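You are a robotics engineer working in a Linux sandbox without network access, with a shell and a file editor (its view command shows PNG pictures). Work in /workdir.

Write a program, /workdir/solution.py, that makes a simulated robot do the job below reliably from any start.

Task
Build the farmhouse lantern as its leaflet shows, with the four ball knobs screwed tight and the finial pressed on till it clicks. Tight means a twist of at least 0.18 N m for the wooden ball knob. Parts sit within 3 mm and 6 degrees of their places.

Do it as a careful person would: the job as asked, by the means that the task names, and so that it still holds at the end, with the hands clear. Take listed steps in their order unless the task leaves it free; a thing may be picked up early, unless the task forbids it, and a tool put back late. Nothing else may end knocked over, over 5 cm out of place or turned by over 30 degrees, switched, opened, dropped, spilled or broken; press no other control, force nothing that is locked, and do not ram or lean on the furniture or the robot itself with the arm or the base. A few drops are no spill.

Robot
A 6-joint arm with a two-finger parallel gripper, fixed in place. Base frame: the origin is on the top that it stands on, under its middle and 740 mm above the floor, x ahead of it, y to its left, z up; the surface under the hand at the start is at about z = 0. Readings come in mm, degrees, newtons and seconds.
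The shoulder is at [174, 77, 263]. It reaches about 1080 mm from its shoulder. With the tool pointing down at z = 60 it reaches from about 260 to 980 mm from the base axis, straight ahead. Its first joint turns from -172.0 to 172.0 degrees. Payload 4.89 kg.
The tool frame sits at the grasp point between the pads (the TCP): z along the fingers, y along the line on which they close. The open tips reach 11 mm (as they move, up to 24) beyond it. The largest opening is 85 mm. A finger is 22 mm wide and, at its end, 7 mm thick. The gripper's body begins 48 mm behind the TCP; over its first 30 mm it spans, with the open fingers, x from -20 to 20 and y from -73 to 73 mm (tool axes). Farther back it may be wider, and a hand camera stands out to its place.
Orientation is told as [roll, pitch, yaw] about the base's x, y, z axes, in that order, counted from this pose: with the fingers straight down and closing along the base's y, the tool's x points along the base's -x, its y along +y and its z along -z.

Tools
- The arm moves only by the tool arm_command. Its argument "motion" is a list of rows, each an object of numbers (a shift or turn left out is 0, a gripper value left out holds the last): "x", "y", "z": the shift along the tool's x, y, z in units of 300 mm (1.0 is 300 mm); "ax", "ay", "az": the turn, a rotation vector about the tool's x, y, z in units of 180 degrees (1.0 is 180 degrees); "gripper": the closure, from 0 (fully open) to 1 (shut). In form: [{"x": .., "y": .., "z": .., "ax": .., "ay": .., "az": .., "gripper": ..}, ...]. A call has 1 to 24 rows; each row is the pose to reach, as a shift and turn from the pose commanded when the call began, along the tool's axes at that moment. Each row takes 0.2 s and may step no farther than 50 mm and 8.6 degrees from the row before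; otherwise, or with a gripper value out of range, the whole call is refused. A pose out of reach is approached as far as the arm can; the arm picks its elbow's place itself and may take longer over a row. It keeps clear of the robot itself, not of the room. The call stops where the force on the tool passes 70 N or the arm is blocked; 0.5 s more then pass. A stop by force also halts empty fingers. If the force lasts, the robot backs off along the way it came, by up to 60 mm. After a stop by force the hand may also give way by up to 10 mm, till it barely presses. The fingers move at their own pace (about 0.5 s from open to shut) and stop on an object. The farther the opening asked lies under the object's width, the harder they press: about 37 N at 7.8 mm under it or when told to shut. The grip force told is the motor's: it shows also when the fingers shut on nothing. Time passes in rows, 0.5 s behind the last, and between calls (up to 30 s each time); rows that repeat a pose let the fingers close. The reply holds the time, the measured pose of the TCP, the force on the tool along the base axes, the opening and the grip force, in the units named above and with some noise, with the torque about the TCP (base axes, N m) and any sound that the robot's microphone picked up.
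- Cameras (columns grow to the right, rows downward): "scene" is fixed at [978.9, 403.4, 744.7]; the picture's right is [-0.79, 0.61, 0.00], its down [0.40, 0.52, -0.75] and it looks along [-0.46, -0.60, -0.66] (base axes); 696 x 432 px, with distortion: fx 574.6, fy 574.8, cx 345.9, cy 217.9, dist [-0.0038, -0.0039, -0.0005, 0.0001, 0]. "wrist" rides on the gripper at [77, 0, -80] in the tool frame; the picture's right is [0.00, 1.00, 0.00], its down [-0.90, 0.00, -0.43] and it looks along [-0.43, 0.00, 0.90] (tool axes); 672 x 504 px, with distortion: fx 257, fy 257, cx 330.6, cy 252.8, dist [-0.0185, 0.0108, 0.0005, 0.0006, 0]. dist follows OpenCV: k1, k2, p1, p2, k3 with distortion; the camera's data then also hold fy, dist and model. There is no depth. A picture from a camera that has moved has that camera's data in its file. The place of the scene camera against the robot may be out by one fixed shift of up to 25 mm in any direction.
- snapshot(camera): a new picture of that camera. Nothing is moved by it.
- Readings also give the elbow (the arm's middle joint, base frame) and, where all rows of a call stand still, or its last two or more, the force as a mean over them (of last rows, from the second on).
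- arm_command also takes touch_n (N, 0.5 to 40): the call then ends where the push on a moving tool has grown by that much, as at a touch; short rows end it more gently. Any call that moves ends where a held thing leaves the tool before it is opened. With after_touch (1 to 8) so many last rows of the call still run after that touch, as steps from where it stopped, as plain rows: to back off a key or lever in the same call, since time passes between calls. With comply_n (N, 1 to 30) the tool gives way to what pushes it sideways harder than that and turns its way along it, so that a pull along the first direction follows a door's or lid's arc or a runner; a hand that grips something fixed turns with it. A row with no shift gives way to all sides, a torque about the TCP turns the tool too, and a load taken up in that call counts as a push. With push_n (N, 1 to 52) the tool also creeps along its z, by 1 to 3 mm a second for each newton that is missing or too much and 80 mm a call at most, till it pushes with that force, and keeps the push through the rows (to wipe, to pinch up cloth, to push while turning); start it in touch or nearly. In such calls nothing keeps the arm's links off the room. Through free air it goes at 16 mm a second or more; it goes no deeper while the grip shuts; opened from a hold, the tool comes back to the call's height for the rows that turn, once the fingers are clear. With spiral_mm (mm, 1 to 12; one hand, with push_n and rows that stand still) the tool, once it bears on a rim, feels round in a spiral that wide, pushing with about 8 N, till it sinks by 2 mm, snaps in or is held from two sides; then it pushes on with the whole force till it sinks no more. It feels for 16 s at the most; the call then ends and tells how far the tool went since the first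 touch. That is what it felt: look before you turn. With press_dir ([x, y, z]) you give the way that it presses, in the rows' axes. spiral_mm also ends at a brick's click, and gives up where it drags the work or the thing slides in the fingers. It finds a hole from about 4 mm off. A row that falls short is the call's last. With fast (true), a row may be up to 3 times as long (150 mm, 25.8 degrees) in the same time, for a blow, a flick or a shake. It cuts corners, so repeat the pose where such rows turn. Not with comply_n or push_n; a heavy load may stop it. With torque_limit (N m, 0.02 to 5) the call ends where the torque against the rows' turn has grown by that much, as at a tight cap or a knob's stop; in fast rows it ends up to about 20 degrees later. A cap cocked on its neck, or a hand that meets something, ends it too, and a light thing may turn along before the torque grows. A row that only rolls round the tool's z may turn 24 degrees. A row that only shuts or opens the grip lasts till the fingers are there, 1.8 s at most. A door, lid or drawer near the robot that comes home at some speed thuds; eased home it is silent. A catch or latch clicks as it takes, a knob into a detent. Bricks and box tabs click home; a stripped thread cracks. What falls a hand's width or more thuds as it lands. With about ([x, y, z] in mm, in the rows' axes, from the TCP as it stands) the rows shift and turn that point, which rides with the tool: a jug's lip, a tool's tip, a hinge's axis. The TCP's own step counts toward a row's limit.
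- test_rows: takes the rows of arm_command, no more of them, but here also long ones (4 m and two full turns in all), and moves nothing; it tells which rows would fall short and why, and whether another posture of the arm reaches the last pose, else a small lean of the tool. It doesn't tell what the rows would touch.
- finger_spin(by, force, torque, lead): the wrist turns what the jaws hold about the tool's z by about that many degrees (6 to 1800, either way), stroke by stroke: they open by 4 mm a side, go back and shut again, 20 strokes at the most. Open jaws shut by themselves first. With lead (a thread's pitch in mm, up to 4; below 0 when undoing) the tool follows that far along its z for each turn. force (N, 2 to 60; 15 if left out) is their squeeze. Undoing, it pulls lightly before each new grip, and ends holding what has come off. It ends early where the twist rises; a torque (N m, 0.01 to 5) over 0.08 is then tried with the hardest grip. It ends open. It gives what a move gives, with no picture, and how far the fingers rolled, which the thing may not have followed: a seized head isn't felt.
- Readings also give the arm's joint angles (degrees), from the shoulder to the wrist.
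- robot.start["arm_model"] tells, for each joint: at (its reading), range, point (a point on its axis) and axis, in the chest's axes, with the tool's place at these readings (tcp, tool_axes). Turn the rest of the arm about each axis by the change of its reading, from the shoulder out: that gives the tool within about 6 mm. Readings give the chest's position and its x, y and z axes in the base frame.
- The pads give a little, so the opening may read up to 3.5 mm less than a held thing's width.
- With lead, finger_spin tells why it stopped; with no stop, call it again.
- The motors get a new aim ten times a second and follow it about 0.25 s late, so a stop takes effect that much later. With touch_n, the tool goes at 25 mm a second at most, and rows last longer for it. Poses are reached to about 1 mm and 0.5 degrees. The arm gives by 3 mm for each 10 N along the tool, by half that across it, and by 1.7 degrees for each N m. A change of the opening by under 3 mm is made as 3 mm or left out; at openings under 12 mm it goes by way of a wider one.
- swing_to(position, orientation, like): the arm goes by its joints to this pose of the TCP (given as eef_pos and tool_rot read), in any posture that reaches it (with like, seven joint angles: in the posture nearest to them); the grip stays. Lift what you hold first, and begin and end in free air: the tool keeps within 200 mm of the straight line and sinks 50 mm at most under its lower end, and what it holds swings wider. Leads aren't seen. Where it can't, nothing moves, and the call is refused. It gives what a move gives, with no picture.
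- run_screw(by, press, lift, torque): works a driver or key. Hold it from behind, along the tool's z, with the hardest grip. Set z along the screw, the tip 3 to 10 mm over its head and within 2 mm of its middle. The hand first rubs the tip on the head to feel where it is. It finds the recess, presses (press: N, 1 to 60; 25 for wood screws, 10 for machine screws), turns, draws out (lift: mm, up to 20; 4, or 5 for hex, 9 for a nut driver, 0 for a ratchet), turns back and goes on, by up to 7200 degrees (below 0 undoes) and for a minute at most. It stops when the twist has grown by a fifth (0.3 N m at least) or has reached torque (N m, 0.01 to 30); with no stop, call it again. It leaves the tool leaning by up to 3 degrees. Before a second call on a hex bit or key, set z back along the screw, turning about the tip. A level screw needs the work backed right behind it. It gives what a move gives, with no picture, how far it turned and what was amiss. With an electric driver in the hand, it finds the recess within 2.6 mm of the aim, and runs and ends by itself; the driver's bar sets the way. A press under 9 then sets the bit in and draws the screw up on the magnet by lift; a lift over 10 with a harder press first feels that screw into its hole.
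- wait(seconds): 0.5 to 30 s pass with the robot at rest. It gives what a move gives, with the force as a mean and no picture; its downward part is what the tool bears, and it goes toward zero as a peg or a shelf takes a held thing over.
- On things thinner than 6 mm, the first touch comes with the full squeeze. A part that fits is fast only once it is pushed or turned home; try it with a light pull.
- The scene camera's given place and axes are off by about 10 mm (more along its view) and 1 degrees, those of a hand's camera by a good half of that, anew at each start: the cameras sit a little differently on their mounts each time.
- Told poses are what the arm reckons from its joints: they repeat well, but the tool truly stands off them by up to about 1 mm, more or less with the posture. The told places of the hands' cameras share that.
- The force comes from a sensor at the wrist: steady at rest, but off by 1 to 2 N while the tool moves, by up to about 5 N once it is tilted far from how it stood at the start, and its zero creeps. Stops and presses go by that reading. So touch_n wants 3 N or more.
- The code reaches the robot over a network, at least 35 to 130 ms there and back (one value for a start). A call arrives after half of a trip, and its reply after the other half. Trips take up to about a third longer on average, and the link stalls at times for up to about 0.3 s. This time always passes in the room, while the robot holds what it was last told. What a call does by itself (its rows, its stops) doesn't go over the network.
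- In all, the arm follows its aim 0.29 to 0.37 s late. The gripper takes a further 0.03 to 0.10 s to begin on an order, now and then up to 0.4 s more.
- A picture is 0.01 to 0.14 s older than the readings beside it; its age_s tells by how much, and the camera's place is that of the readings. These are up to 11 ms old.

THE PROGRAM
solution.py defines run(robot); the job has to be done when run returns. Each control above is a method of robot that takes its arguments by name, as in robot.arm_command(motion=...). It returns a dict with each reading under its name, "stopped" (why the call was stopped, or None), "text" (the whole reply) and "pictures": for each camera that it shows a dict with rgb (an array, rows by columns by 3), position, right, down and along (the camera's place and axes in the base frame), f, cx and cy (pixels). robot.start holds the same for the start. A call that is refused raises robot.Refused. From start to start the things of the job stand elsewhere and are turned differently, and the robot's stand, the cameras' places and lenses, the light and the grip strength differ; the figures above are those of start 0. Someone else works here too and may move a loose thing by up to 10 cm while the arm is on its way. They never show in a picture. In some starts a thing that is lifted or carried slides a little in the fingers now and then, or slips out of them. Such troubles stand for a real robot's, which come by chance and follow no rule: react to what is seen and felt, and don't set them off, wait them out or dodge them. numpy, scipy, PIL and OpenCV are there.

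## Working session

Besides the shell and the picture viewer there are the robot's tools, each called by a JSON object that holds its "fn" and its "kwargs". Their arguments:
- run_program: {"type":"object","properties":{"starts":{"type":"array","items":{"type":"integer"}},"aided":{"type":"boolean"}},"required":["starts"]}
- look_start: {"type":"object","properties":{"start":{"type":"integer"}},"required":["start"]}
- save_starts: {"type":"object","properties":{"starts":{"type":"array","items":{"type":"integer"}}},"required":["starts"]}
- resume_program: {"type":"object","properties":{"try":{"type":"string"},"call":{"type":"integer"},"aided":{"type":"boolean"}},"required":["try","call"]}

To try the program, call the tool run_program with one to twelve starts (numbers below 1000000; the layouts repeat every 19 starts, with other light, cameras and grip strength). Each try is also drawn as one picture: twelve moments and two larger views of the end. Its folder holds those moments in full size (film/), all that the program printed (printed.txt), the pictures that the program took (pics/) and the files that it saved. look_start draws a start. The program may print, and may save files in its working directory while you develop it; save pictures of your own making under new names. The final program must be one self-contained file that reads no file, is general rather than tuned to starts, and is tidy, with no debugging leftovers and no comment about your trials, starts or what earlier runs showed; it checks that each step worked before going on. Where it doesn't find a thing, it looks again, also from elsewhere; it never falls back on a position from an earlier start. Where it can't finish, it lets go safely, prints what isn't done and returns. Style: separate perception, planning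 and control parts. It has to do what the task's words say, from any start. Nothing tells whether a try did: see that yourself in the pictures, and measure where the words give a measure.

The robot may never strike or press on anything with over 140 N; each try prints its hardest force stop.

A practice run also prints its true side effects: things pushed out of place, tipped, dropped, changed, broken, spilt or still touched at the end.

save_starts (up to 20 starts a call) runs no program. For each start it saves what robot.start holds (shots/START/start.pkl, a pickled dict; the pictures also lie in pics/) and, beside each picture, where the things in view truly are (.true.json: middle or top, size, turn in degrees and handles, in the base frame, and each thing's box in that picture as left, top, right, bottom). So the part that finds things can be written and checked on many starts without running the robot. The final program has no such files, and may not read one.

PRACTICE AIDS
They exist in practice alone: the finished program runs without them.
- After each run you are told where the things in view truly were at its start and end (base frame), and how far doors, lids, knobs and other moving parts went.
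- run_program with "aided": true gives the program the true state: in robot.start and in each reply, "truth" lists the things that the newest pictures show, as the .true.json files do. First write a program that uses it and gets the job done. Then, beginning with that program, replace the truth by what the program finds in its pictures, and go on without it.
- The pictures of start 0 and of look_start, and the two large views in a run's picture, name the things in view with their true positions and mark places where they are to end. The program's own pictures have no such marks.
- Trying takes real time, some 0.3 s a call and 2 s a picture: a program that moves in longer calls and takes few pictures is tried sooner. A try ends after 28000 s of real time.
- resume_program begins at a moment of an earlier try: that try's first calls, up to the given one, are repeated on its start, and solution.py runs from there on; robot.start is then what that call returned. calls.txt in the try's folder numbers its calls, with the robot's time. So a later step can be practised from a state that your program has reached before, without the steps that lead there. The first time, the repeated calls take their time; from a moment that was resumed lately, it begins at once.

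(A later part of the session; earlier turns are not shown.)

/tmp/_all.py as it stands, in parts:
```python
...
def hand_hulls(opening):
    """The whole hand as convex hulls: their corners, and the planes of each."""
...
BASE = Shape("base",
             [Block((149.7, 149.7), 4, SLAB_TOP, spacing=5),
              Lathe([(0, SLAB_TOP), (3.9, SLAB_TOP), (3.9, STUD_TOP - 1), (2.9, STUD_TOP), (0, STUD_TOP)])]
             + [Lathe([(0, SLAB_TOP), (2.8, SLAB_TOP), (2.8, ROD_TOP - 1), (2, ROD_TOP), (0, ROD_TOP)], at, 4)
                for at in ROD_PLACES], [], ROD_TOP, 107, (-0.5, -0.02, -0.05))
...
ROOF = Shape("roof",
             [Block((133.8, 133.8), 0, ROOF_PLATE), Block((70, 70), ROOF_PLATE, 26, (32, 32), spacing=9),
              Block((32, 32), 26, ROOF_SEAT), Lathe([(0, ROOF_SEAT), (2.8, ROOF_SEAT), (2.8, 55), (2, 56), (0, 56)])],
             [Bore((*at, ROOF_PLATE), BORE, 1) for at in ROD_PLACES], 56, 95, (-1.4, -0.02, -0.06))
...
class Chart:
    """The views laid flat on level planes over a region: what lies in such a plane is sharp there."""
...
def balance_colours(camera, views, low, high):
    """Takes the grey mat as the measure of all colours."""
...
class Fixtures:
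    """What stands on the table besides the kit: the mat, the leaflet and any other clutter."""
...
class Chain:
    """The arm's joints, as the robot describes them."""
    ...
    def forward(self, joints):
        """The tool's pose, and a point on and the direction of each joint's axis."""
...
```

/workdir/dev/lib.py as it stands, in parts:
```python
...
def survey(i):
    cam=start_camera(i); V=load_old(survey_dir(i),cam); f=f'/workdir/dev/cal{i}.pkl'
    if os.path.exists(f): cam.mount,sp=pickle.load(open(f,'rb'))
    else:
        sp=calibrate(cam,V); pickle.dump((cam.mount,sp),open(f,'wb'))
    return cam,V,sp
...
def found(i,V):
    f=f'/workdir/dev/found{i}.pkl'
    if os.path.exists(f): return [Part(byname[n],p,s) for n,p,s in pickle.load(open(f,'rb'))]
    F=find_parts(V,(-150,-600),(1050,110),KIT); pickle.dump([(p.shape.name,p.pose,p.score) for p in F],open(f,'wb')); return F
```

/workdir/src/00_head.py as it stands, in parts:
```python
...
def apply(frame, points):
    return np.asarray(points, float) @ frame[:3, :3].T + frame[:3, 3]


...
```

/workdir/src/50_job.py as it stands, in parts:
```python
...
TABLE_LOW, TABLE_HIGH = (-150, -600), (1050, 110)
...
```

```bash
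cd /workdir && sed -n '/^\[218\]/,/^\[228\]/p' runs/013_start4/log.txt | cut -c1-420; grep -n "hardest" runs/013_start4/log.txt | head -1 | cut -c1-500; grep "look about" runs/013_start4/log.txt | cut -c1-200; sed -n '/^\[247\]/,/^\[256\]/p' runs/013_start4/log.txt | cut -c1-170
```

```text
[218] pregrasp spindle [ 322.4 -435.8   49.3] tilt 0.0 hd -0.0 sc 0.75 -> spindle [ 322.3 -435.7   49.3] tilt 0.2 hd -0.0 sc 0.79
[219] rows 3 None {} [ 322.6 -435.1  131.9] err [ 0.06  0.6   0.09 -0.04  0.04  0.  ] F [0.5, 0.3, 0.6] op 42.4 None 
[220] rows 5 None {'touch_n': 5} [ 322.5 -435.1   97.2] err [ 0.07  0.59  0.39 -0.04  0.04  0.  ] F [0.6, 0.2, 0.5] op 42.4 None 
[221] rows 2 0 {} [ 322.5 -435.1   97.4] err [ 0.05  0.44  0.49 -0.02  0.02  0.  ] F [0.7, -0.1, 1.1] op 23.9 None 
[222] rows 4 None {} [ 322.7 -435.1  121.8] err [ 0.25  0.44 -0.11 -0.02  0.02  0.  ] F [0.1, 0.2, -0.2] op 23.9 None 
[224] rows 12 None {} [ 353.8 -381.5  293. ] err [-33.34 -84.97 -26.49  -0.32   0.31  -0.25] F [0.7, 0.5, 0.5] op 0.0 stopped in row 8: the held thing left the tool; the commanded pose is now the measured one ['heard: thud', 'stopped in row 8: the held thing left the tool; the commanded pose is now the measured one']
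[224] TROUBLE the spindle slipped out of the fingers
[226] rows 11 85.3 {} [ 552.4 -441.9  163.1] err [-0.    0.83 -0.4   0.    0.    0.  ] F [0.0, 0.2, 0.3] op 85.1 None 
[229] rows 8 85.3 {} [ 476.6 -443.3  139.4] err [ 0.02 -0.57  0.53  0.03 -0.1   0.17] F [0.8, 0.2, 0.6] op 85.1 None 
[230] examine spindle [ 552.4 -442.7   49.5] tilt 0.0 hd -0.0 sc 0.74 -> spindle [ 552.4 -442.8   49.2] tilt 0.0 hd -0.0 sc 0.74 2
[230] plan spindle [ 552.4 -442.8   49.2] tilt 0.0 hd -0.0 sc 0.74 merit 14 lean 0 None
[232] rows 8 42 {} [ 552.4 -442.9  167.3] err [ 0.03 -0.1   0.61  0.01 -0.22 -0.  ] F [0.5, 0.5, -0.4] op 42.0 None 
[233] pregrasp spindle [ 552.4 -442.8   49.2] tilt 0.0 hd -0.0 sc 0.74 -> spindle [ 552.3 -443.    49.2] tilt 0.1 hd -0.0 sc 0.77
[234] rows 3 None {} [ 552.1 -443.1  131.7] err [-0.25 -0.19 -0.02 -0.11  0.19  0.  ] F [0.2, 0.2, 0.5] op 42.0 None 
[235] rows 5 None {'touch_n': 5} [ 552.6 -443.2   96.9] err [ 0.29 -0.26  0.18 -0.19  0.14  0.  ] F [0.7, 0.2, 0.4] op 42.0 None 
[236] rows 2 0 {} [ 552.6 -443.2   97.1] err [ 0.22 -0.2   0.33 -0.1   0.07  0.  ] F [0.3, -0.1, 0.7] op 23.6 None 
[237] rows 4 None {} [ 552.2 -442.8  121.9] err [-0.18  0.2   0.13 -0.1   0.07  0.  ] F [0.3, 0.2, -0.4] op 23.6 None 
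[239] rows 13 None {} [ 386.6 -297.1  318.7] err [-0.12 -0.33 -0.57  0.28  0.08 -0.25] F [0.7, 0.2, -0.2] op 23.6 None 
[240] rows 3 None {} [ 386.8 -297.2  319.7] err [ 0.08 -0.43  0.43  0.28  0.08 -0.25] F [0.8, -0.2, -0.5] op 23.6 None 
[241] sight held 0.64 [ 0.58 -0.4  87.65] [ 0.36 -0.4  -0.23] [ 0.51  0.5  -0.  ] base 0.72 [-0.04 -0.01 -0.07] [-0.12 -0.03  0.03]
[242] rows 4 None {} [ 386.8 -295.7  279.6] err [-0.05  0.26  0.54 -0.07 -0.04  0.22] F [0.3, 0.4, 0.4] op 23.6 None 
[242] offset above [  0.02   0.16 133.55] 0
[243] rows 22 None {'touch_n': 5} [ 386.9 -296.4  173.6] err [-0.11 -0.54  0.59 -0.06 -0.04  0.2 ] F [0.7, 0.1, 0.0] op 23.6 None 
[244] rows 7 None {'touch_n': 5} [ 387.6 -296.   147. ] err [ 0.54 -0.15  2.94 -0.07 -0.04 -0.28] F [0.6, 0.1, 1.3] op 23.6 stopped in row 7: the force on the tool changed by as much as was asked; the commanded pose now lies on the row's line, as far along as the tool got ["stopped in row 7: the force on the tool changed by as much as was asked; the commanded pose now lies on the row's line, as far along as the tool 
[244] left 0.94 rise 128.0 [ 0.61 -0.25  0.94]
[245] rows 2 33.6 {} [ 387.6 -296.   147. ] err [0. 0. 0. 0. 0. 0.] F [0.7, 0.6, 0.1] op 33.6 None 
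[246] rows 5 None {} [ 387.  -294.7  216.5] err [-0.66  0.42 -0.49  0.    0.    0.  ] F [0.5, 0.5, -0.5] op 33.6 None 
[247] placed 0.78 [ 0.31 -0.13  0.51] 0.13
[247] ===== 9 spindle [ 50. -50.  50.] clock 381.4
[249] rows 9 85.3 {} [ 552.7 -443.2  209.3] err [ 0.45 -0.22 -0.7   0.01 -0.22 -0.  ] F [0.2, 0.7, 0.2] op 85.1 None 
[252] rows 8 85.3 {} [ 428.6 -443.   170.8] err [-0.22 -0.02  0.91  0.19  0.13 -0.08] F [0.8, 0.6, 0.2] op 85.1 None 
[255] rows 18 85.3 {} [ 602.8 -493.3  197. ] err [-0.24  0.46 -0.34 -0.26  0.27  0.01] F [0.5, 0.8, 0.9] op 85.1 None 
[257] test would fall short: row 10, 11, 12, 13, 14, 15, 16 (row 10: joint 6 at its end (1 is at the shoulder); short by 2.0 mm and 151.0 degrees; another posture of the arm reaches the last pose) [ 501.47 -493.76  197.34]
[258] rows 2 85.3 {} [ 602.8 -493.3  197.1] err [-0.1   0.19 -0.03 -0.18  0.05  0.  ] F [0.6, 0.8, 0.7] op 85.1 None 
[259] rows 6 None {} [ 613.  -502.9  264.6] err [ 0.34  0.17 -0.12 -0.18  0.05  0.  ] F [0.2, 1.3, 0.1] op 85.1 None 
[259] look about [ 552.25 -442.98    0.  ] ['spindle [ 464.  -507.4    7.7] tilt 89.4 hd 178.7 sc 0.34']
[261] rows 5 85.3 {} [ 540.  -480.   219.5] err [ 0.    0.    0.5  -0.02 -0.22  0.16] F [1.0, 0.2, -0.1] op 85.1 None 
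[264] rows 10 85.3 {} [ 452.5 -392.5  178.7] err [-0.22  0.22 -0.19  0.19  0.07  0.09] F [0.4, 0.1, 0.2] op 85.1 None 
[266] test would fall short: row 10, 11, 12, 13, 14, 15, 16 (row 10: joint 6 at its end (1 is at the shoulder); short by 3.0 mm and 153.0 degrees; another posture of the arm reaches the last pose) [ 468.18 -480.    206.34]
[267] rows 2 85.3 {} [ 452.5 -392.4  178.8] err [-0.09  0.19  0.02  0.1   0.03  0.05] F [0.3, 0.2, 0.0] op 85.1 None 
[268] rows 6 None {} [ 436.4 -375.9  241.9] err [0.43 0.13 0.72 0.1  0.03 0.05] F [0.6, 0.1, -0.7] op 85.1 None 
[270] rows 16 85.3 {} [ 591.4 -429.6  206.6] err [ 0.61 -0.39  0.26  0.03 -0.1  -0.08] F [0.3, 0.5, -0.2] op 85.1 None 
[271] look about [ 540. -480.    9.] ['spindle [ 538.6 -509.     8.1] tilt 89.2 hd 178.5 sc 0.43']
[273] rows 7 85.3 {} [ 540.5 -259.9  218.6] err [ 0.5   0.1  -0.4  -0.14  0.04 -0.27] F [0.4, 0.0, -0.1] op 85.1 None 
[276] rows 11 85.3 {} [ 539.5 -383.5  178.9] err [-0.5  -0.07  0.01 -0.15  0.12  0.06] F [0.5, 1.5, 0.8] op 85.1 None 
[279] rows 17 85.3 {} [ 468.4 -259.6  206.7] err [ 0.22  0.4   0.36 -0.01  0.2   0.03] F [0.4, 0.6, 0.0] op 85.1 None 
[282] rows 16 85.3 {} [ 539.9 -110.5  215.7] err [-0.1  -0.39  0.4   0.24 -0.08  0.04] F [0.7, 0.0, 0.0] op 85.1 None 
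[283] look about [ 540. -260.    9.] []
[285] rows 14 85.3 {} [ 799.6 -480.2  219.5] err [-0.4  -0.2   0.5   0.06 -0.08  0.1 ] F [0.4, 1.0, 0.0] op 85.1 None 
[288] rows 8 85.3 {} [ 712.9 -392.8  179.5] err [ 0.18 -0.08  0.61 -0.02 -0.11 -0.21] F [0.6, 0.0, -0.4] op 85.1 None 
[291] rows 17 85.3 {} [ 749.6 -530.4  206.4] err [ 0.39  0.39  0.06 -0.19 -0.08  0.22] F [0.2, 0.9, 0.5] op 85.1 None 
[293] test would fall short: row 15 (row 15: joint 6 at its end (1 is at the shoulder); short by 2.0 mm and 155.0 degrees; another posture of the arm reaches the last pose) [ 728.18 -480.    206.34]
[294] rows 2 85.3 {} [ 749.6 -530.3  206.4] err [ 0.15  0.25  0.03 -0.09 -0.04  0.11] F [0.5, 1.1, 0.3] op 85.1 None 
[295] rows 6 None {} [ 739.4 -539.8  273.6] err [-0.36  0.39 -0.37 -0.09 -0.04  0.11] F [0.6, 1.3, 0.0] op 85.1 None 
[295] examine knob [ 825.1 -431.3   24.5] tilt 0.0 hd 0.0 sc 0.73 -> knob [ 825.7 -431.8   24.6] tilt 0.0 hd -0.0 sc 0.73 3
[295] look about [ 800. -480.    9.] []
[297] rows 16 85.3 {} [ 280.4 -479.   219.7] err [ 0.4   1.    0.7   0.14 -0.17 -0.36] F [0.9, 0.5, -0.2] op 85.1 None 
[300] rows 8 85.3 {} [ 279.7 -356.3  179.2] err [-0.3   0.27  0.31  0.09  0.13  0.08] F [1.0, 0.1, -0.3] op 85.1 None 
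[302] test would fall short: row 15, 16, 17, 18, 19 (row 15: joint 6 at its end (1 is at the shoulder); short by 1.0 mm and 121.0 degrees; another posture of the arm reaches the last pose) [ 280.   -408.18  206.34]
[303] rows 2 85.3 {} [ 279.7 -356.4  179.2] err [-0.12  0.01  0.12  0.05  0.07  0.04] F [0.8, -0.1, -0.2] op 85.1 None 
[304] rows 6 None {} [ 279.3 -332.5  241.9] err [-0.54  0.42  0.44  0.05  0.07  0.04] F [0.5, 0.5, -1.0] op 85.1 None 
[306] rows 22 85.3 {} [ 209.6 -554.2  309.6] err [35.58 31.78 94.3  -5.82  0.27  3.08] F [0.5, 0.4, 0.9] op 85.1 stopped in row 19: the arm was blocked (hand on something outside); the commanded pose is now the measured one ['the wrist leant on something, up to 73 N', 'hardest press of base, trunk or arm so far: 72 N', 'stops so far: 1', 'stopped in row 19: the arm was blocked (hand on something outside); the command
[306] examine rail [ 247.1 -371.8   15.9] tilt 0.5 hd 177.1 sc 0.89 -> rail [ 247.2 -371.8   16.6] tilt 0.2 hd 177.1 sc 0.90 2
[306] look about [ 280. -480.    9.] ['spindle [ 340.3 -408.1   49.8] tilt 0.0 hd -0.0 sc 0.74']
[307] test would fall short: row 10, 11, 12, 13, 14, 15, 16, 17, 18, 19 (row 10: joint 6 at its end (1 is at the shoulder); short by 6.0 mm and 170.0 degrees; another posture of the arm reaches the last pose) [ 371.45 -439.28  156.05]
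[308] test would fall short: row 10, 11, 12, 13, 14, 15, 16 (row 10: joint 6 at its end (1 is at the shoulder); short by 8.0 mm and 168.0 degrees; another posture of the arm reaches the last pose) [ 340.26 -408.08  163.83]
[308] plan spindle [ 340.3 -408.1   49.8] tilt 0.0 hd -0.0 sc 0.74 merit 10 lean 12 spindle [ 409.  -412.5   49. ] tilt 0.0 hd 0.0 sc 0.00
[309] test would fall short: row 10, 11, 12, 13, 14, 15, 16, 17, 18, 19 (row 10: joint 6 at its end (1 is at the shoulder); short by 7.0 mm and 167.0 degrees; another posture of the arm reaches the last pose) [ 340.26 -404.44   99.09]
[309] TROUBLE a pose is out of the robot's reach
[310] test would fall short: row 10, 11, 12, 13, 14, 15, 16, 17, 18, 19 (row 10: joint 6 at its end (1 is at the shoulder); short by 8.0 mm and 168.0 degrees; another posture of the arm reaches the last pose) [ 384.38 -408.08  156.05]
[312] rows 11 85.3 {} [ 264.6 -407.5  139.1] err [ 0.17  0.58 -0.1   0.17 -0.08 -0.09] F [0.8, 1.2, 0.4] op 85.1 None ['hardest press of base, trunk or arm so far: 72 N', 'stops so far: 1']
[313] plan spindle [ 340.3 -408.1   49.8] tilt 0.0 hd -0.0 sc 0.74 merit 10 lean 12 spindle [ 409.  -412.5   49. ] tilt 0.0 hd 0.0 sc 0.00
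[314] test would fall short: row 10, 11, 12, 13, 14, 15, 16, 17, 18 (row 10: joint 6 at its end (1 is at the shoulder); short by 3.0 mm and 167.0 degrees; another posture of the arm reaches the last pose) [ 339.31 -411.6    99.09]
[314] TROUBLE a pose is out of the robot's reach
[315] rows 2 85.3 {} [ 264.6 -407.5  139.2] err [ 0.07  0.23  0.06  0.08 -0.04 -0.05] F [0.6, 0.8, 0.4] op 85.1 None ['hardest press of base, trunk or arm so far: 72 N', 'stops so far: 1']
[316] rows 6 None {} [ 241.  -408.1  201.9] err [ 0.   -0.34  0.42  0.08 -0.04 -0.05] F [0.6, 0.7, -0.3] op 85.1 None ['hardest press of base, trunk or arm so far: 72 N', 'stops so far: 1']
[317] test would fall short: row 10, 11, 12, 13, 14, 15, 16, 17, 18, 19 (row 10: joint 6 at its end (1 is at the shoulder); short by 6.0 mm and 164.0 degrees; another posture of the arm reaches the last pose) [ 371.45 -376.88  156.05]
[318] rows 2 85.3 {} [ 240.9 -408.2  201.9] err [-0.1  -0.35  0.31  0.04 -0.02 -0.02] F [0.5, 0.8, -0.3] op 85.1 None ['hardest press of base, trunk or arm so far: 72 N', 'stops so far: 1']
[319] rows 6 None {} [ 217.2 -408.5  263.8] err [-0.25 -0.61 -0.12  0.04 -0.02 -0.02] F [0.4, 0.9, 0.1] op 85.1 None ['hardest press of base, trunk or arm so far: 72 N', 'stops so far: 1']
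[321] rows 6 85.3 {} [ 264.3 -408.   139.5] err [-0.13  0.08  0.3  -0.23  0.09 -0.06] F [0.8, 1.0, 0.4] op 85.1 None ['hardest press of base, trunk or arm so far: 72 N', 'stops so far: 1']
[322] plan spindle [ 340.3 -408.1   49.8] tilt 0.0 hd -0.0 sc 0.74 merit 10 lean 12 spindle [ 409.  -412.5   49. ] tilt 0.0 hd 30.0 sc 0.00
[324] rows 14 42 {} [ 353.  -420.9  167.6] err [-0.12  0.05  0.04  0.    0.    0.1 ] F [0.4, 1.0, -0.1] op 42.0 None ['hardest press of base, trunk or arm so far: 72 N', 'stops so far: 1']
[325] pregrasp spindle [ 340.3 -408.1   49.8] tilt 0.0 hd -0.0 sc 0.74 -> spindle [ 340.2 -407.9   49.8] tilt 0.2 hd -0.0 sc 0.66
[326] rows 3 None {} [ 347.3 -415.8  133.4] err [-0.62  0.1   0.11 -0.17 -0.01  0.1 ] F [0.5, 0.7, 0.5] op 42.0 None ['hardest press of base, trunk or arm so far: 72 N', 'stops so far: 1']
[327] rows 5 None {'touch_n': 5} [ 342.5 -410.8   98.8] err [-0.27 -0.15 -0.27 -0.17 -0.01  0.1 ] F [0.2, 0.9, 0.4] op 42.0 None ['hardest press of base, trunk or arm so far: 72 N', 'stops so far: 1']
[328] rows 2 0 {} [ 342.5 -410.9   99. ] err [-0.2  -0.21  0.   -0.08 -0.    0.05] F [0.4, 0.8, 0.9] op 23.6 None ['hardest press of base, trunk or arm so far: 72 N', 'stops so far: 1']
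[329] rows 4 None {} [ 342.3 -410.4  123.9] err [-0.4   0.29 -0.1   0.2   0.14  0.03] F [0.9, 0.4, -0.6] op 23.6 None ['hardest press of base, trunk or arm so far: 72 N', 'stops so far: 1']
[331] rows 11 None {} [ 412.8 -413.8  128. ] err [ 0.12 -0.31 -0.18  0.03  0.1  -0.1 ] F [0.6, 0.6, 0.1] op 23.6 None ['hardest press of base, trunk or arm so far: 72 N', 'stops so far: 1']
[332] rows 7 None {'touch_n': 4} [ 412.9 -413.7   98.9] err [ 0.22 -0.21  4.72  0.03  0.1  -0.1 ] F [0.8, 0.9, 0.9] op 23.6 stopped in row 7: the force on the tool changed by as much as was asked; the commanded pose now lies on the row's line, as far along as the tool got ['hardest press of base, trunk or arm so far: 72 N', 'stops so far: 1', "stopped in row 7: the force on the tool changed by as much as was asked; t
[332] down [ 0.22 -0.21  0.72]
[333] rows 2 33.6 {} [ 412.9 -413.7   98.8] err [ 0.   0.  -0.1  0.   0.   0. ] F [0.6, 0.8, 0.0] op 34.4 None ['hardest press of base, trunk or arm so far: 72 N', 'stops so far: 1']
[334] rows 5 None {} [ 427.4 -417.7  167.7] err [ 0.33 -0.18  0.36  0.    0.    0.  ] F [0.6, 0.9, -0.7] op 34.4 None ['hardest press of base, trunk or arm so far: 72 N', 'stops so far: 1']
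[336] rows 4 85.3 {} [ 408.8 -412.7  163.1] err [-0.2  -0.2   0.1  -0.1   0.03 -0.1 ] F [0.6, 0.6, -0.2] op 84.7 None ['hardest press of base, trunk or arm so far: 72 N', 'stops so far: 1']
[339] rows 8 85.3 {} [ 333.5 -412.5  138.5] err [ 0.32  0.    0.14 -0.04  0.2   0.18] F [1.0, 0.3, 0.1] op 84.7 None ['hardest press of base, trunk or arm so far: 72 N', 'stops so far: 1']
[340] examine spindle [ 409.  -412.5   49. ] tilt 0.0 hd 0.0 sc 1.00 -> spindle [ 409.3 -412.6   49.6] tilt 0.0 hd 0.0 sc 0.72 2
[340] plan spindle [ 409.3 -412.6   49.6] tilt 0.0 hd 0.0 sc 0.72 merit 14 lean 0 None
[342] rows 8 42 {} [ 408.9 -412.8  167.1] err [-0.4  -0.18  0.04  0.07 -0.12  0.  ] F [0.4, 0.5, -0.6] op 42.4 None ['hardest press of base, trunk or arm so far: 72 N', 'stops so far: 1']
[343] pregrasp spindle [ 409.3 -412.6   49.6] tilt 0.0 hd 0.0 sc 0.72 -> spindle [ 409.4 -412.5   49.5] tilt 0.1 hd 0.0 sc 0.78
[344] rows 3 None {} [ 409.5 -412.4  132.1] err [-0.05  0.27  0.05  0.2  -0.06 -0.  ] F [0.6, 0.2, 0.5] op 42.4 None ['hardest press of base, trunk or arm so far: 72 N', 'stops so far: 1']
[345] rows 5 None {'touch_n': 5} [ 409.7 -412.4   96.9] err [ 0.2   0.19 -0.15  0.2  -0.06 -0.  ] F [0.5, 0.8, -0.1] op 42.4 None ['hardest press of base, trunk or arm so far: 72 N', 'stops so far: 1']
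[346] rows 2 0 {} [ 409.7 -412.4   97.1] err [ 0.15  0.15  0.09 -0.02 -0.1  -0.  ] F [0.3, 0.4, 0.5] op 23.6 None ['hardest press of base, trunk or arm so far: 72 N', 'stops so far: 1']
[347] rows 4 None {} [ 409.8 -412.3  121.9] err [ 0.25  0.25 -0.11 -0.02 -0.1  -0.  ] F [0.5, 0.4, -0.8] op 23.6 None ['hardest press of base, trunk or arm so far: 72 N', 'stops so far: 1']
< truncated lines 103-123 >
...ows 2 0 {} [ 247.1 -371.9   37. ] err [ 0.24 -0.37  0.23 -0.16 -0.19  0.11] F [0.7, 0.7, 3.5] op 23.9 None ['hardest press of base, trunk or arm so far: 72 N', 'stops so far: 1']
[370] rows 4 None {} [ 247.4 -371.8   61.7] err [ 0.54 -0.27 -0.07 -0.06 -0.1   0.01] F [0.6, 0.2, -0.9] op 23.9 None ['hardest press of base, trunk or arm so far: 72 N', 'stops so far: 1']
[371] test would fall short: row 10, 11, 12, 13, 14 (row 10: joint 6 at its end (1 is at the shoulder); short by 6.0 mm and 102.0 degrees; another posture of the arm reaches the last pose) [ 386.47 -246.64  166.25]
[371] TROUBLE a pose is out of the robot's reach
[371] END real 336.54 cpu 83.84
278:[306] rows 22 85.3 {} [ 209.6 -554.2  309.6] err [35.58 31.78 94.3  -5.82  0.27  3.08] F [0.5, 0.4, 0.9] op 85.1 stopped in row 19: the arm was blocked (hand on something outside); the commanded pose is now the measured one ['the wrist leant on something, up to 73 N', 'hardest press of base, trunk or arm so far: 72 N', 'stops so far: 1', 'stopped in row 19: the arm was blocked (hand on something outside); the commanded pose is now the measured one']
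[259] look about [ 552.25 -442.98    0.  ] ['spindle [ 464.  -507.4    7.7] tilt 89.4 hd 178.7 sc 0.34']
[271] look about [ 540. -480.    9.] ['spindle [ 538.6 -509.     8.1] tilt 89.2 hd 178.5 sc 0.43']
[283] look about [ 540. -260.    9.] []
[295] look about [ 800. -480.    9.] []
[306] look about [ 280. -480.    9.] ['spindle [ 340.3 -408.1   49.8] tilt 0.0 hd -0.0 sc 0.74']
[247] placed 0.78 [ 0.31 -0.13  0.51] 0.13
[247] ===== 9 spindle [ 50. -50.  50.] clock 381.4
[249] rows 9 85.3 {} [ 552.7 -443.2  209.3] err [ 0.45 -0.22 -0.7   0.01 -0.22 -0.  ] F [0.2, 0.7, 0.2] op 85.1 None 
[252] rows 8 85.3 {} [ 428.6 -443.   170.8] err [-0.22 -0.02  0.91  0.19  0.13 -0.08] F [0.8, 0.6, 0.2] op 85.1 None 
[255] rows 18 85.3 {} [ 602.8 -493.3  197. ] err [-0.24  0.46 -0.34 -0.26  0.27  0.01] F [0.5, 0.8, 0.9] op 85.1 None 
[257] test would fall short: row 10, 11, 12, 13, 14, 15, 16 (row 10: joint 6 at its end (1 is at the shoulder); short by 2.0 mm and 151.0 degrees; another posture of the 
[258] rows 2 85.3 {} [ 602.8 -493.3  197.1] err [-0.1   0.19 -0.03 -0.18  0.05  0.  ] F [0.6, 0.8, 0.7] op 85.1 None 
[259] rows 6 None {} [ 613.  -502.9  264.6] err [ 0.34  0.17 -0.12 -0.18  0.05  0.  ] F [0.2, 1.3, 0.1] op 85.1 None 
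[259] look about [ 552.25 -442.98    0.  ] ['spindle [ 464.  -507.4    7.7] tilt 89.4 hd 178.7 sc 0.34']
[261] rows 5 85.3 {} [ 540.  -480.   219.5] err [ 0.    0.    0.5  -0.02 -0.22  0.16] F [1.0, 0.2, -0.1] op 85.1 None 
[264] rows 10 85.3 {} [ 452.5 -392.5  178.7] err [-0.22  0.22 -0.19  0.19  0.07  0.09] F [0.4, 0.1, 0.2] op 85.1 None 
[266] test would fall short: row 10, 11, 12, 13, 14, 15, 16 (row 10: joint 6 at its end (1 is at the shoulder); short by 3.0 mm and 153.0 degrees; another posture of the 
[267] rows 2 85.3 {} [ 452.5 -392.4  178.8] err [-0.09  0.19  0.02  0.1   0.03  0.05] F [0.3, 0.2, 0.0] op 85.1 None 
[268] rows 6 None {} [ 436.4 -375.9  241.9] err [0.43 0.13 0.72 0.1  0.03 0.05] F [0.6, 0.1, -0.7] op 85.1 None 
[270] rows 16 85.3 {} [ 591.4 -429.6  206.6] err [ 0.61 -0.39  0.26  0.03 -0.1  -0.08] F [0.3, 0.5, -0.2] op 85.1 None 
[271] look about [ 540. -480.    9.] ['spindle [ 538.6 -509.     8.1] tilt 89.2 hd 178.5 sc 0.43']
[273] rows 7 85.3 {} [ 540.5 -259.9  218.6] err [ 0.5   0.1  -0.4  -0.14  0.04 -0.27] F [0.4, 0.0, -0.1] op 85.1 None 
[276] rows 11 85.3 {} [ 539.5 -383.5  178.9] err [-0.5  -0.07  0.01 -0.15  0.12  0.06] F [0.5, 1.5, 0.8] op 85.1 None 
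[279] rows 17 85.3 {} [ 468.4 -259.6  206.7] err [ 0.22  0.4   0.36 -0.01  0.2   0.03] F [0.4, 0.6, 0.0] op 85.1 None 
[282] rows 16 85.3 {} [ 539.9 -110.5  215.7] err [-0.1  -0.39  0.4   0.24 -0.08  0.04] F [0.7, 0.0, 0.0] op 85.1 None 
[283] look about [ 540. -260.    9.] []
[285] rows 14 85.3 {} [ 799.6 -480.2  219.5] err [-0.4  -0.2   0.5   0.06 -0.08  0.1 ] F [0.4, 1.0, 0.0] op 85.1 None 
[288] rows 8 85.3 {} [ 712.9 -392.8  179.5] err [ 0.18 -0.08  0.61 -0.02 -0.11 -0.21] F [0.6, 0.0, -0.4] op 85.1 None 
[291] rows 17 85.3 {} [ 749.6 -530.4  206.4] err [ 0.39  0.39  0.06 -0.19 -0.08  0.22] F [0.2, 0.9, 0.5] op 85.1 None 
[293] test would fall short: row 15 (row 15: joint 6 at its end (1 is at the shoulder); short by 2.0 mm and 155.0 degrees; another posture of the arm reaches the last pos
[294] rows 2 85.3 {} [ 749.6 -530.3  206.4] err [ 0.15  0.25  0.03 -0.09 -0.04  0.11] F [0.5, 1.1, 0.3] op 85.1 None 
[295] rows 6 None {} [ 739.4 -539.8  273.6] err [-0.36  0.39 -0.37 -0.09 -0.04  0.11] F [0.6, 1.3, 0.0] op 85.1 None 
[295] examine knob [ 825.1 -431.3   24.5] tilt 0.0 hd 0.0 sc 0.73 -> knob [ 825.7 -431.8   24.6] tilt 0.0 hd -0.0 sc 0.73 3
[295] look about [ 800. -480.    9.] []
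[297] rows 16 85.3 {} [ 280.4 -479.   219.7] err [ 0.4   1.    0.7   0.14 -0.17 -0.36] F [0.9, 0.5, -0.2] op 85.1 None 
[300] rows 8 85.3 {} [ 279.7 -356.3  179.2] err [-0.3   0.27  0.31  0.09  0.13  0.08] F [1.0, 0.1, -0.3] op 85.1 None 
[302] test would fall short: row 15, 16, 17, 18, 19 (row 15: joint 6 at its end (1 is at the shoulder); short by 1.0 mm and 121.0 degrees; another posture of the arm reac
[303] rows 2 85.3 {} [ 279.7 -356.4  179.2] err [-0.12  0.01  0.12  0.05  0.07  0.04] F [0.8, -0.1, -0.2] op 85.1 None 
[304] rows 6 None {} [ 279.3 -332.5  241.9] err [-0.54  0.42  0.44  0.05  0.07  0.04] F [0.5, 0.5, -1.0] op 85.1 None 
[306] rows 22 85.3 {} [ 209.6 -554.2  309.6] err [35.58 31.78 94.3  -5.82  0.27  3.08] F [0.5, 0.4, 0.9] op 85.1 stopped in row 19: the arm was blocked (hand on something
[306] examine rail [ 247.1 -371.8   15.9] tilt 0.5 hd 177.1 sc 0.89 -> rail [ 247.2 -371.8   16.6] tilt 0.2 hd 177.1 sc 0.90 2
[306] look about [ 280. -480.    9.] ['spindle [ 340.3 -408.1   49.8] tilt 0.0 hd -0.0 sc 0.74']
[307] test would fall short: row 10, 11, 12, 13, 14, 15, 16, 17, 18, 19 (row 10: joint 6 at its end (1 is at the shoulder); short by 6.0 mm and 170.0 degrees; another pos
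[308] test would fall short: row 10, 11, 12, 13, 14, 15, 16 (row 10: joint 6 at its end (1 is at the shoulder); short by 8.0 mm and 168.0 degrees; another posture of the 
[308] plan spindle [ 340.3 -408.1   49.8] tilt 0.0 hd -0.0 sc 0.74 merit 10 lean 12 spindle [ 409.  -412.5   49. ] tilt 0.0 hd 0.0 sc 0.00
[309] test would fall short: row 10, 11, 12, 13, 14, 15, 16, 17, 18, 19 (row 10: joint 6 at its end (1 is at the shoulder); short by 7.0 mm and 167.0 degrees; another pos
[309] TROUBLE a pose is out of the robot's reach
[310] test would fall short: row 10, 11, 12, 13, 14, 15, 16, 17, 18, 19 (row 10: joint 6 at its end (1 is at the shoulder); short by 8.0 mm and 168.0 degrees; another pos
[312] rows 11 85.3 {} [ 264.6 -407.5  139.1] err [ 0.17  0.58 -0.1   0.17 -0.08 -0.09] F [0.8, 1.2, 0.4] op 85.1 None ['hardest press of base, trunk or arm so far: 72 N',
[313] plan spindle [ 340.3 -408.1   49.8] tilt 0.0 hd -0.0 sc 0.74 merit 10 lean 12 spindle [ 409.  -412.5   49. ] tilt 0.0 hd 0.0 sc 0.00
[314] test would fall short: row 10, 11, 12, 13, 14, 15, 16, 17, 18 (row 10: joint 6 at its end (1 is at the shoulder); short by 3.0 mm and 167.0 degrees; another posture
[314] TROUBLE a pose is out of the robot's reach
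[315] rows 2 85.3 {} [ 264.6 -407.5  139.2] err [ 0.07  0.23  0.06  0.08 -0.04 -0.05] F [0.6, 0.8, 0.4] op 85.1 None ['hardest press of base, trunk or arm so far: 72 N', 
[316] rows 6 None {} [ 241.  -408.1  201.9] err [ 0.   -0.34  0.42  0.08 -0.04 -0.05] F [0.6, 0.7, -0.3] op 85.1 None ['hardest press of base, trunk or arm so far: 72 N',
[317] test would fall short: row 10, 11, 12, 13, 14, 15, 16, 17, 18, 19 (row 10: joint 6 at its end (1 is at the shoulder); short by 6.0 mm and 164.0 degrees; another pos
[318] rows 2 85.3 {} [ 240.9 -408.2  201.9] err [-0.1  -0.35  0.31  0.04 -0.02 -0.02] F [0.5, 0.8, -0.3] op 85.1 None ['hardest press of base, trunk or arm so far: 72 N',
[319] rows 6 None {} [ 217.2 -408.5  263.8] err [-0.25 -0.61 -0.12  0.04 -0.02 -0.02] F [0.4, 0.9, 0.1] op 85.1 None ['hardest press of base, trunk or arm so far: 72 N', 
[321] rows 6 85.3 {} [ 264.3 -408.   139.5] err [-0.13  0.08  0.3  -0.23  0.09 -0.06] F [0.8, 1.0, 0.4] op 85.1 None ['hardest press of base, trunk or arm so far: 72 N', 
[322] plan spindle [ 340.3 -408.1   49.8] tilt 0.0 hd -0.0 sc 0.74 merit 10 lean 12 spindle [ 409.  -412.5   49. ] tilt 0.0 hd 30.0 sc 0.00
[324] rows 14 42 {} [ 353.  -420.9  167.6] err [-0.12  0.05  0.04  0.    0.    0.1 ] F [0.4, 1.0, -0.1] op 42.0 None ['hardest press of base, trunk or arm so far: 72 N', 
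[325] pregrasp spindle [ 340.3 -408.1   49.8] tilt 0.0 hd -0.0 sc 0.74 -> spindle [ 340.2 -407.9   49.8] tilt 0.2 hd -0.0 sc 0.66
[326] rows 3 None {} [ 347.3 -415.8  133.4] err [-0.62  0.1   0.11 -0.17 -0.01  0.1 ] F [0.5, 0.7, 0.5] op 42.0 None ['hardest press of base, trunk or arm so far: 72 N', 
[327] rows 5 None {'touch_n': 5} [ 342.5 -410.8   98.8] err [-0.27 -0.15 -0.27 -0.17 -0.01  0.1 ] F [0.2, 0.9, 0.4] op 42.0 None ['hardest press of base, trunk or arm so 
[328] rows 2 0 {} [ 342.5 -410.9   99. ] err [-0.2  -0.21  0.   -0.08 -0.    0.05] F [0.4, 0.8, 0.9] op 23.6 None ['hardest press of base, trunk or arm so far: 72 N', 'st
[329] rows 4 None {} [ 342.3 -410.4  123.9] err [-0.4   0.29 -0.1   0.2   0.14  0.03] F [0.9, 0.4, -0.6] op 23.6 None ['hardest press of base, trunk or arm so far: 72 N',
[331] rows 11 None {} [ 412.8 -413.8  128. ] err [ 0.12 -0.31 -0.18  0.03  0.1  -0.1 ] F [0.6, 0.6, 0.1] op 23.6 None ['hardest press of base, trunk or arm so far: 72 N',
[332] rows 7 None {'touch_n': 4} [ 412.9 -413.7   98.9] err [ 0.22 -0.21  4.72  0.03  0.1  -0.1 ] F [0.8, 0.9, 0.9] op 23.6 stopped in row 7: the force on the tool change
[332] down [ 0.22 -0.21  0.72]
[333] rows 2 33.6 {} [ 412.9 -413.7   98.8] err [ 0.   0.  -0.1  0.   0.   0. ] F [0.6, 0.8, 0.0] op 34.4 None ['hardest press of base, trunk or arm so far: 72 N', 'stops
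[334] rows 5 None {} [ 427.4 -417.7  167.7] err [ 0.33 -0.18  0.36  0.    0.    0.  ] F [0.6, 0.9, -0.7] op 34.4 None ['hardest press of base, trunk or arm so far: 72 N',
[336] rows 4 85.3 {} [ 408.8 -412.7  163.1] err [-0.2  -0.2   0.1  -0.1   0.03 -0.1 ] F [0.6, 0.6, -0.2] op 84.7 None ['hardest press of base, trunk or arm so far: 72 N',
[339] rows 8 85.3 {} [ 333.5 -412.5  138.5] err [ 0.32  0.    0.14 -0.04  0.2   0.18] F [1.0, 0.3, 0.1] op 84.7 None ['hardest press of base, trunk or arm so far: 72 N', 
[340] examine spindle [ 409.  -412.5   49. ] tilt 0.0 hd 0.0 sc 1.00 -> spindle [ 409.3 -412.6   49.6] tilt 0.0 hd 0.0 sc 0.72 2
[340] plan spindle [ 409.3 -412.6   49.6] tilt 0.0 hd 0.0 sc 0.72 merit 14 lean 0 None
[342] rows 8 42 {} [ 408.9 -412.8  167.1] err [-0.4  -0.18  0.04  0.07 -0.12  0.  ] F [0.4, 0.5, -0.6] op 42.4 None ['hardest press of base, trunk or arm so far: 72 N', '
[343] pregrasp spindle [ 409.3 -412.6   49.6] tilt 0.0 hd 0.0 sc 0.72 -> spindle [ 409.4 -412.5   49.5] tilt 0.1 hd 0.0 sc 0.78
[344] rows 3 None {} [ 409.5 -412.4  132.1] err [-0.05  0.27  0.05  0.2  -0.06 -0.  ] F [0.6, 0.2, 0.5] op 42.4 None ['hardest press of base, trunk or arm so far: 72 N', 
[345] rows 5 None {'touch_n': 5} [ 409.7 -412.4   96.9] err [ 0.2   0.19 -0.15  0.2  -0.06 -0.  ] F [0.5, 0.8, -0.1] op 42.4 None ['hardest press of base, trunk or arm so
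[346] rows 2 0 {} [ 409.7 -412.4   97.1] err [ 0.15  0.15  0.09 -0.02 -0.1  -0.  ] F [0.3, 0.4, 0.5] op 23.6 None ['hardest press of base, trunk or arm so far: 72 N', 'st
[347] rows 4 None {} [ 409.8 -412.3  121.9] err [ 0.25  0.25 -0.11 -0.02 -0.1  -0.  ] F [0.5, 0.4, -0.8] op 23.6 None ['hardest press of base, trunk or arm so far: 72 N',
[349] rows 11 None {} [ 487.4 -295.8  318.8] err [ 0.27  0.21 -0.31  0.05  0.06 -0.28] F [0.4, 0.5, -0.7] op 23.6 None ['hardest press of base, trunk or arm so far: 72 N'
[350] rows 3 None {} [ 487.3 -296.   318.8] err [ 0.17  0.01 -0.31  0.05  0.06  0.22] F [0.3, 0.2, -0.5] op 23.6 None ['hardest press of base, trunk or arm so far: 72 N',
[351] sight held 0.65 [ 0.22  0.74 87.35] [ 0.53  0.74 -0.21] [-0.3   0.19  0.  ] base 0.79 [-0.34 -0.1   0.03] [-0.04  0.02 -0.23]
[352] rows 4 None {} [ 486.4 -295.6  278.3] err [-0.13  0.29 -0.64 -0.25 -0.07 -0.05] F [0.6, 0.4, -0.3] op 23.6 None ['hardest press of base, trunk or arm so far: 72 N',
[352] offset above [ -0.02  -0.1  132.36] 0
[353] rows 22 None {'touch_n': 5} [ 486.9 -296.1  168.8] err [ 0.25 -0.24 -0.11 -0.23 -0.06 -0.05] F [0.8, 0.4, -0.3] op 23.6 None ['hardest press of base, trunk or arm s
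[354] rows 6 None {'touch_n': 5} [ 486.6 -295.6  147.2] err [-0.08  0.27  3.26  0.12  0.14 -0.05] F [0.6, 0.2, 0.6] op 23.6 stopped in row 6: the force on the tool change
[354] left 1.26 rise 128.0 [-0.29  0.44  1.26]
[355] rows 2 33.6 {} [ 486.6 -295.7  147.2] err [ 0.  -0.1  0.   0.   0.   0. ] F [0.3, 0.0, -0.2] op 34.4 None ['hardest press of base, trunk or arm so far: 72 N', 'stop
[356] rows 5 None {} [ 487.1 -296.5  216.9] err [ 0.27 -0.33 -0.3   0.    0.    0.  ] F [0.4, 0.4, -0.9] op 34.4 None ['hardest press of base, trunk or arm so far: 72 N',
[357] placed 0.73 [0.01 0.53 1.64] 0.14
[357] ===== 10 rail [-50.   0. 130.] clock 526.9
[359] rows 11 85.3 {} [ 247.  -371.9  163.4] err [-0.2  -0.09 -0.22  0.24  0.14  0.  ] F [0.7, 0.4, -0.2] op 85.1 None ['hardest press of base, trunk or arm so far: 72 N'
[362] rows 9 85.3 {} [ 186.6 -432.9  135.5] err [ 0.5   0.01 -0.05 -0.16  0.05 -0.09] F [0.7, 1.3, 0.7] op 85.1 None ['hardest press of base, trunk or arm so far: 72 N', 
[363] examine rail [ 247.2 -371.8   16.6] tilt 0.2 hd 177.1 sc 0.90 -> rail [ 247.  -371.8   16.2] tilt 0.5 hd 177.1 sc 0.89 2
[363] plan rail [ 247.  -371.8   16.2] tilt 0.5 hd 177.1 sc 0.89 merit 14 lean 1 None
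[365] rows 10 42 {} [ 246.8 -370.6  106.7] err [-0.11  0.44 -0.01 -0.12 -0.19  0.01] F [0.3, 0.4, 0.0] op 42.4 None ['hardest press of base, trunk or arm so far: 72 N', '
[366] pregrasp rail [ 247.  -371.8   16.2] tilt 0.5 hd 177.1 sc 0.89 -> rail [ 246.8 -371.7   16.2] tilt 0.5 hd 177.1 sc 0.88
[367] rows 3 None {} [ 246.9 -370.6   72.1] err [ 0.16  0.64  0.37  0.29 -0.02  0.02] F [0.5, 0.4, -0.2] op 42.4 None ['hardest press of base, trunk or arm so far: 72 N',
[368] rows 5 None {'touch_n': 5} [ 247.1 -371.5   36.9] err [ 0.32  0.04  0.17  0.29 -0.02  0.02] F [0.3, 0.3, -0.2] op 42.4 None ['hardest press of base, trunk or arm so
[369] rows 2 0 {} [ 247.1 -371.9   37. ] err [ 0.24 -0.37  0.23 -0.16 -0.19  0.11] F [0.7, 0.7, 3.5] op 23.9 None ['hardest press of base, trunk or arm so far: 72 N', 'st
[370] rows 4 None {} [ 247.4 -371.8   61.7] err [ 0.54 -0.27 -0.07 -0.06 -0.1   0.01] F [0.6, 0.2, -0.9] op 23.9 None ['hardest press of base, trunk or arm so far: 72 N',
[371] test would fall short: row 10, 11, 12, 13, 14 (row 10: joint 6 at its end (1 is at the shoulder); short by 6.0 mm and 102.0 degrees; another posture of the arm reac
[371] TROUBLE a pose is out of the robot's reach
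[371] END real 336.54 cpu 83.84
```

View /workdir/runs/013_start4/film.png

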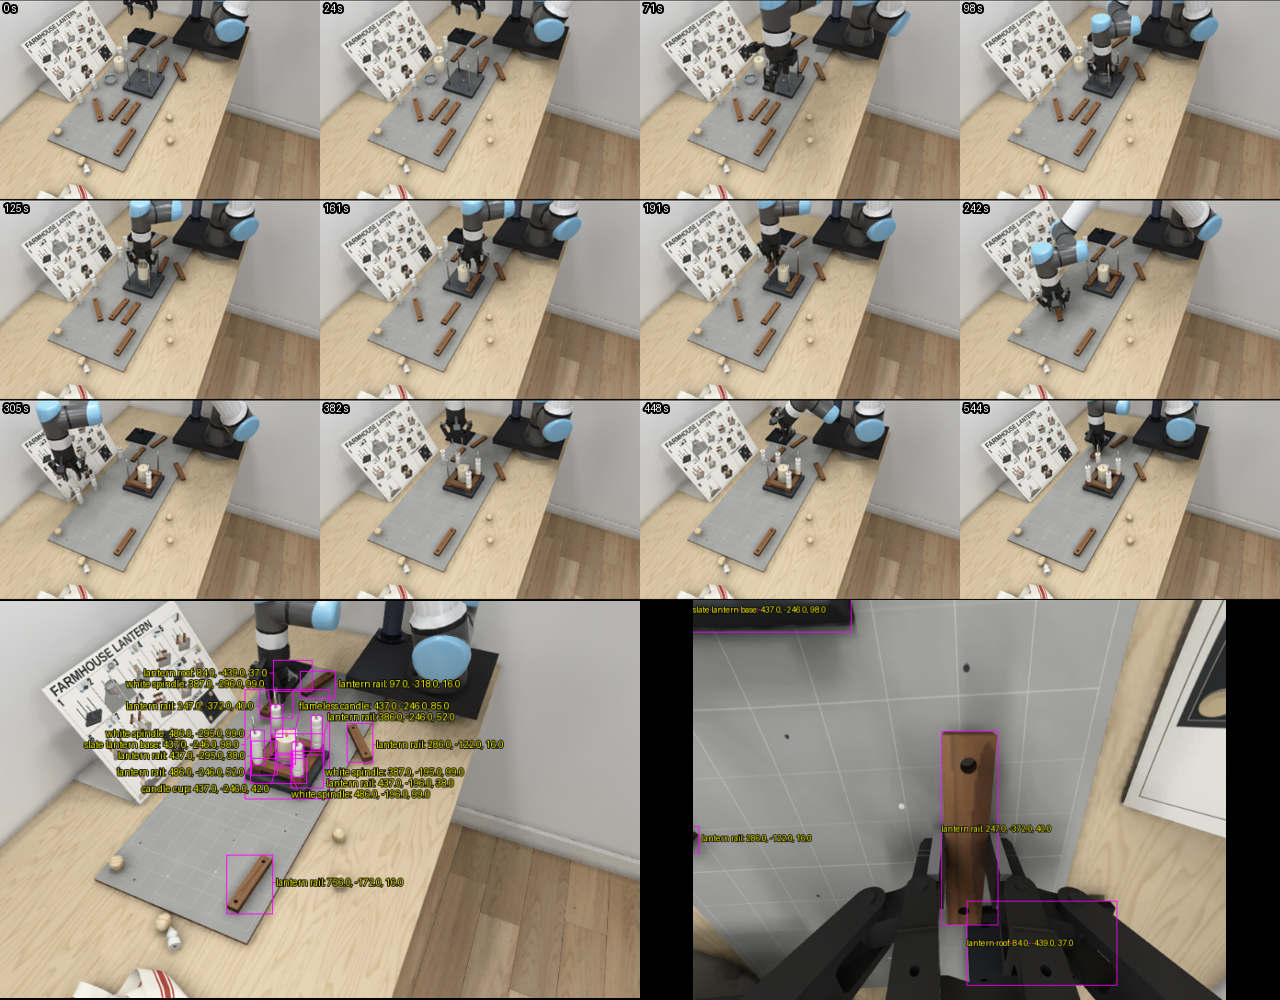

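```bash
cd /workdir && export OMP_NUM_THREADS=1 OPENBLAS_NUM_THREADS=1 && cat > /tmp/w.py <<'EOF'
exec(open('/workdir/dev/lib.py').read())
st,C=pickle.load(open('runs/013_start4/calls.pkl','rb'))
r=C[305][2]; ch=Chain(st); J=np.array(r['joint angles'])[[0,1,3,4,5,6]]; T,P,A=ch.forward(J)
print(r['tool_rot'],J,P,apply(T,hand_hulls(85)[0]).min(0))
for i in range(19):
    cam,V,sp=survey(i); balance_colours(cam,V,TABLE_LOW,TABLE_HIGH); F=found(i,V)
    fx=Fixtures(Chart(V,TABLE_LOW,TABLE_HIGH),sp,[p for p in F if p.shape in (BASE,ROOF)])
    L=fx.points[fx.points[:,2]==305]; L0=fx.points[fx.points[:,2]==0]
    far=sp[(sp[:,1]<-640)]
    print(i,'foot',L0[[0,-1],:2].round().ravel(),'top',L[[0,-1],:2].round().ravel(),'far specks',len(far),np.percentile(far[:,1],[10,50]).round() if len(far) else '')
EOF
python /tmp/w.py
```

```text
[-28.0, -15.7, 105.1] [-97.1  21.8  82.9  79.6  69.9 157.2] [[  59.9     0.1   262.9 ]
 [ 196.87  -16.95  262.9 ]
 [  47.31 -157.4   657.49]
 [   0.51 -533.67  558.06]
 [ 126.5  -549.29  558.09]
 [ 154.38 -603.86  430.63]] [ 106.07 -691.85  275.07]
0 foot [ 632. -475.  207. -476.] top [ 633. -650.  208. -652.] far specks 4 [-674. -662.]
1 foot [ 217. -490.  647. -489.] top [ 218. -666.  648. -665.] far specks 1 [-666. -666.]
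2 foot [ 597. -484.  162. -492.] top [ 600. -660.  165. -668.] far specks 3 [-662. -655.]
3 foot [ 649. -492.  219. -495.] top [ 650. -667.  220. -670.] far specks 3 [-690. -688.]
4 foot [ 246. -487.  676. -495.] top [ 242. -665.  672. -673.] far specks 6 [-692. -679.]
5 foot [ 620. -495.  185. -486.] top [ 616. -671.  181. -661.] far specks 1 [-682. -682.]
6 foot [ 789. -490.  359. -495.] top [ 791. -666.  361. -671.] far specks 18 [-701. -660.]
7 foot [ 647. -491.  217. -491.] top [ 647. -667.  217. -667.] far specks 9 [-680. -657.]
8 foot [ 245. -501.  670. -484.] top [ 252. -675.  677. -659.] far specks 0 
9 foot [ 635. -500.  205. -499.] top [ 634. -674.  204. -673.] far specks 3 [-664. -657.]
10 foot [ 661. -497.  231. -501.] top [ 662. -673.  232. -677.] far specks 3 [-682. -670.]
11 foot [ 161. -499.  596. -500.] top [ 161. -674.  596. -676.] far specks 5 [-731. -657.]
12 foot [ 624. -492.  194. -493.] top [ 625. -668.  195. -669.] far specks 11 [-671. -647.]
13 foot [ 217. -491.  642. -490.] top [ 218. -666.  643. -665.] far specks 1 [-667. -667.]
14 foot [ 594. -492.  164. -493.] top [ 595. -665.  165. -667.] far specks 4 [-648. -645.]
15 foot [ 635. -500.  205. -505.] top [ 637. -675.  207. -680.] far specks 1 [-655. -655.]
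16 foot [ 644. -490.  214. -490.] top [ 644. -666.  214. -666.] far specks 1 [-696. -696.]
17 foot [ 250. -492.  680. -496.] top [ 249. -667.  679. -671.] far specks 0 
18 foot [ 694. -500.  264. -497.] top [ 693. -677.  263. -675.] far specks 13 [-695. -671.]
```

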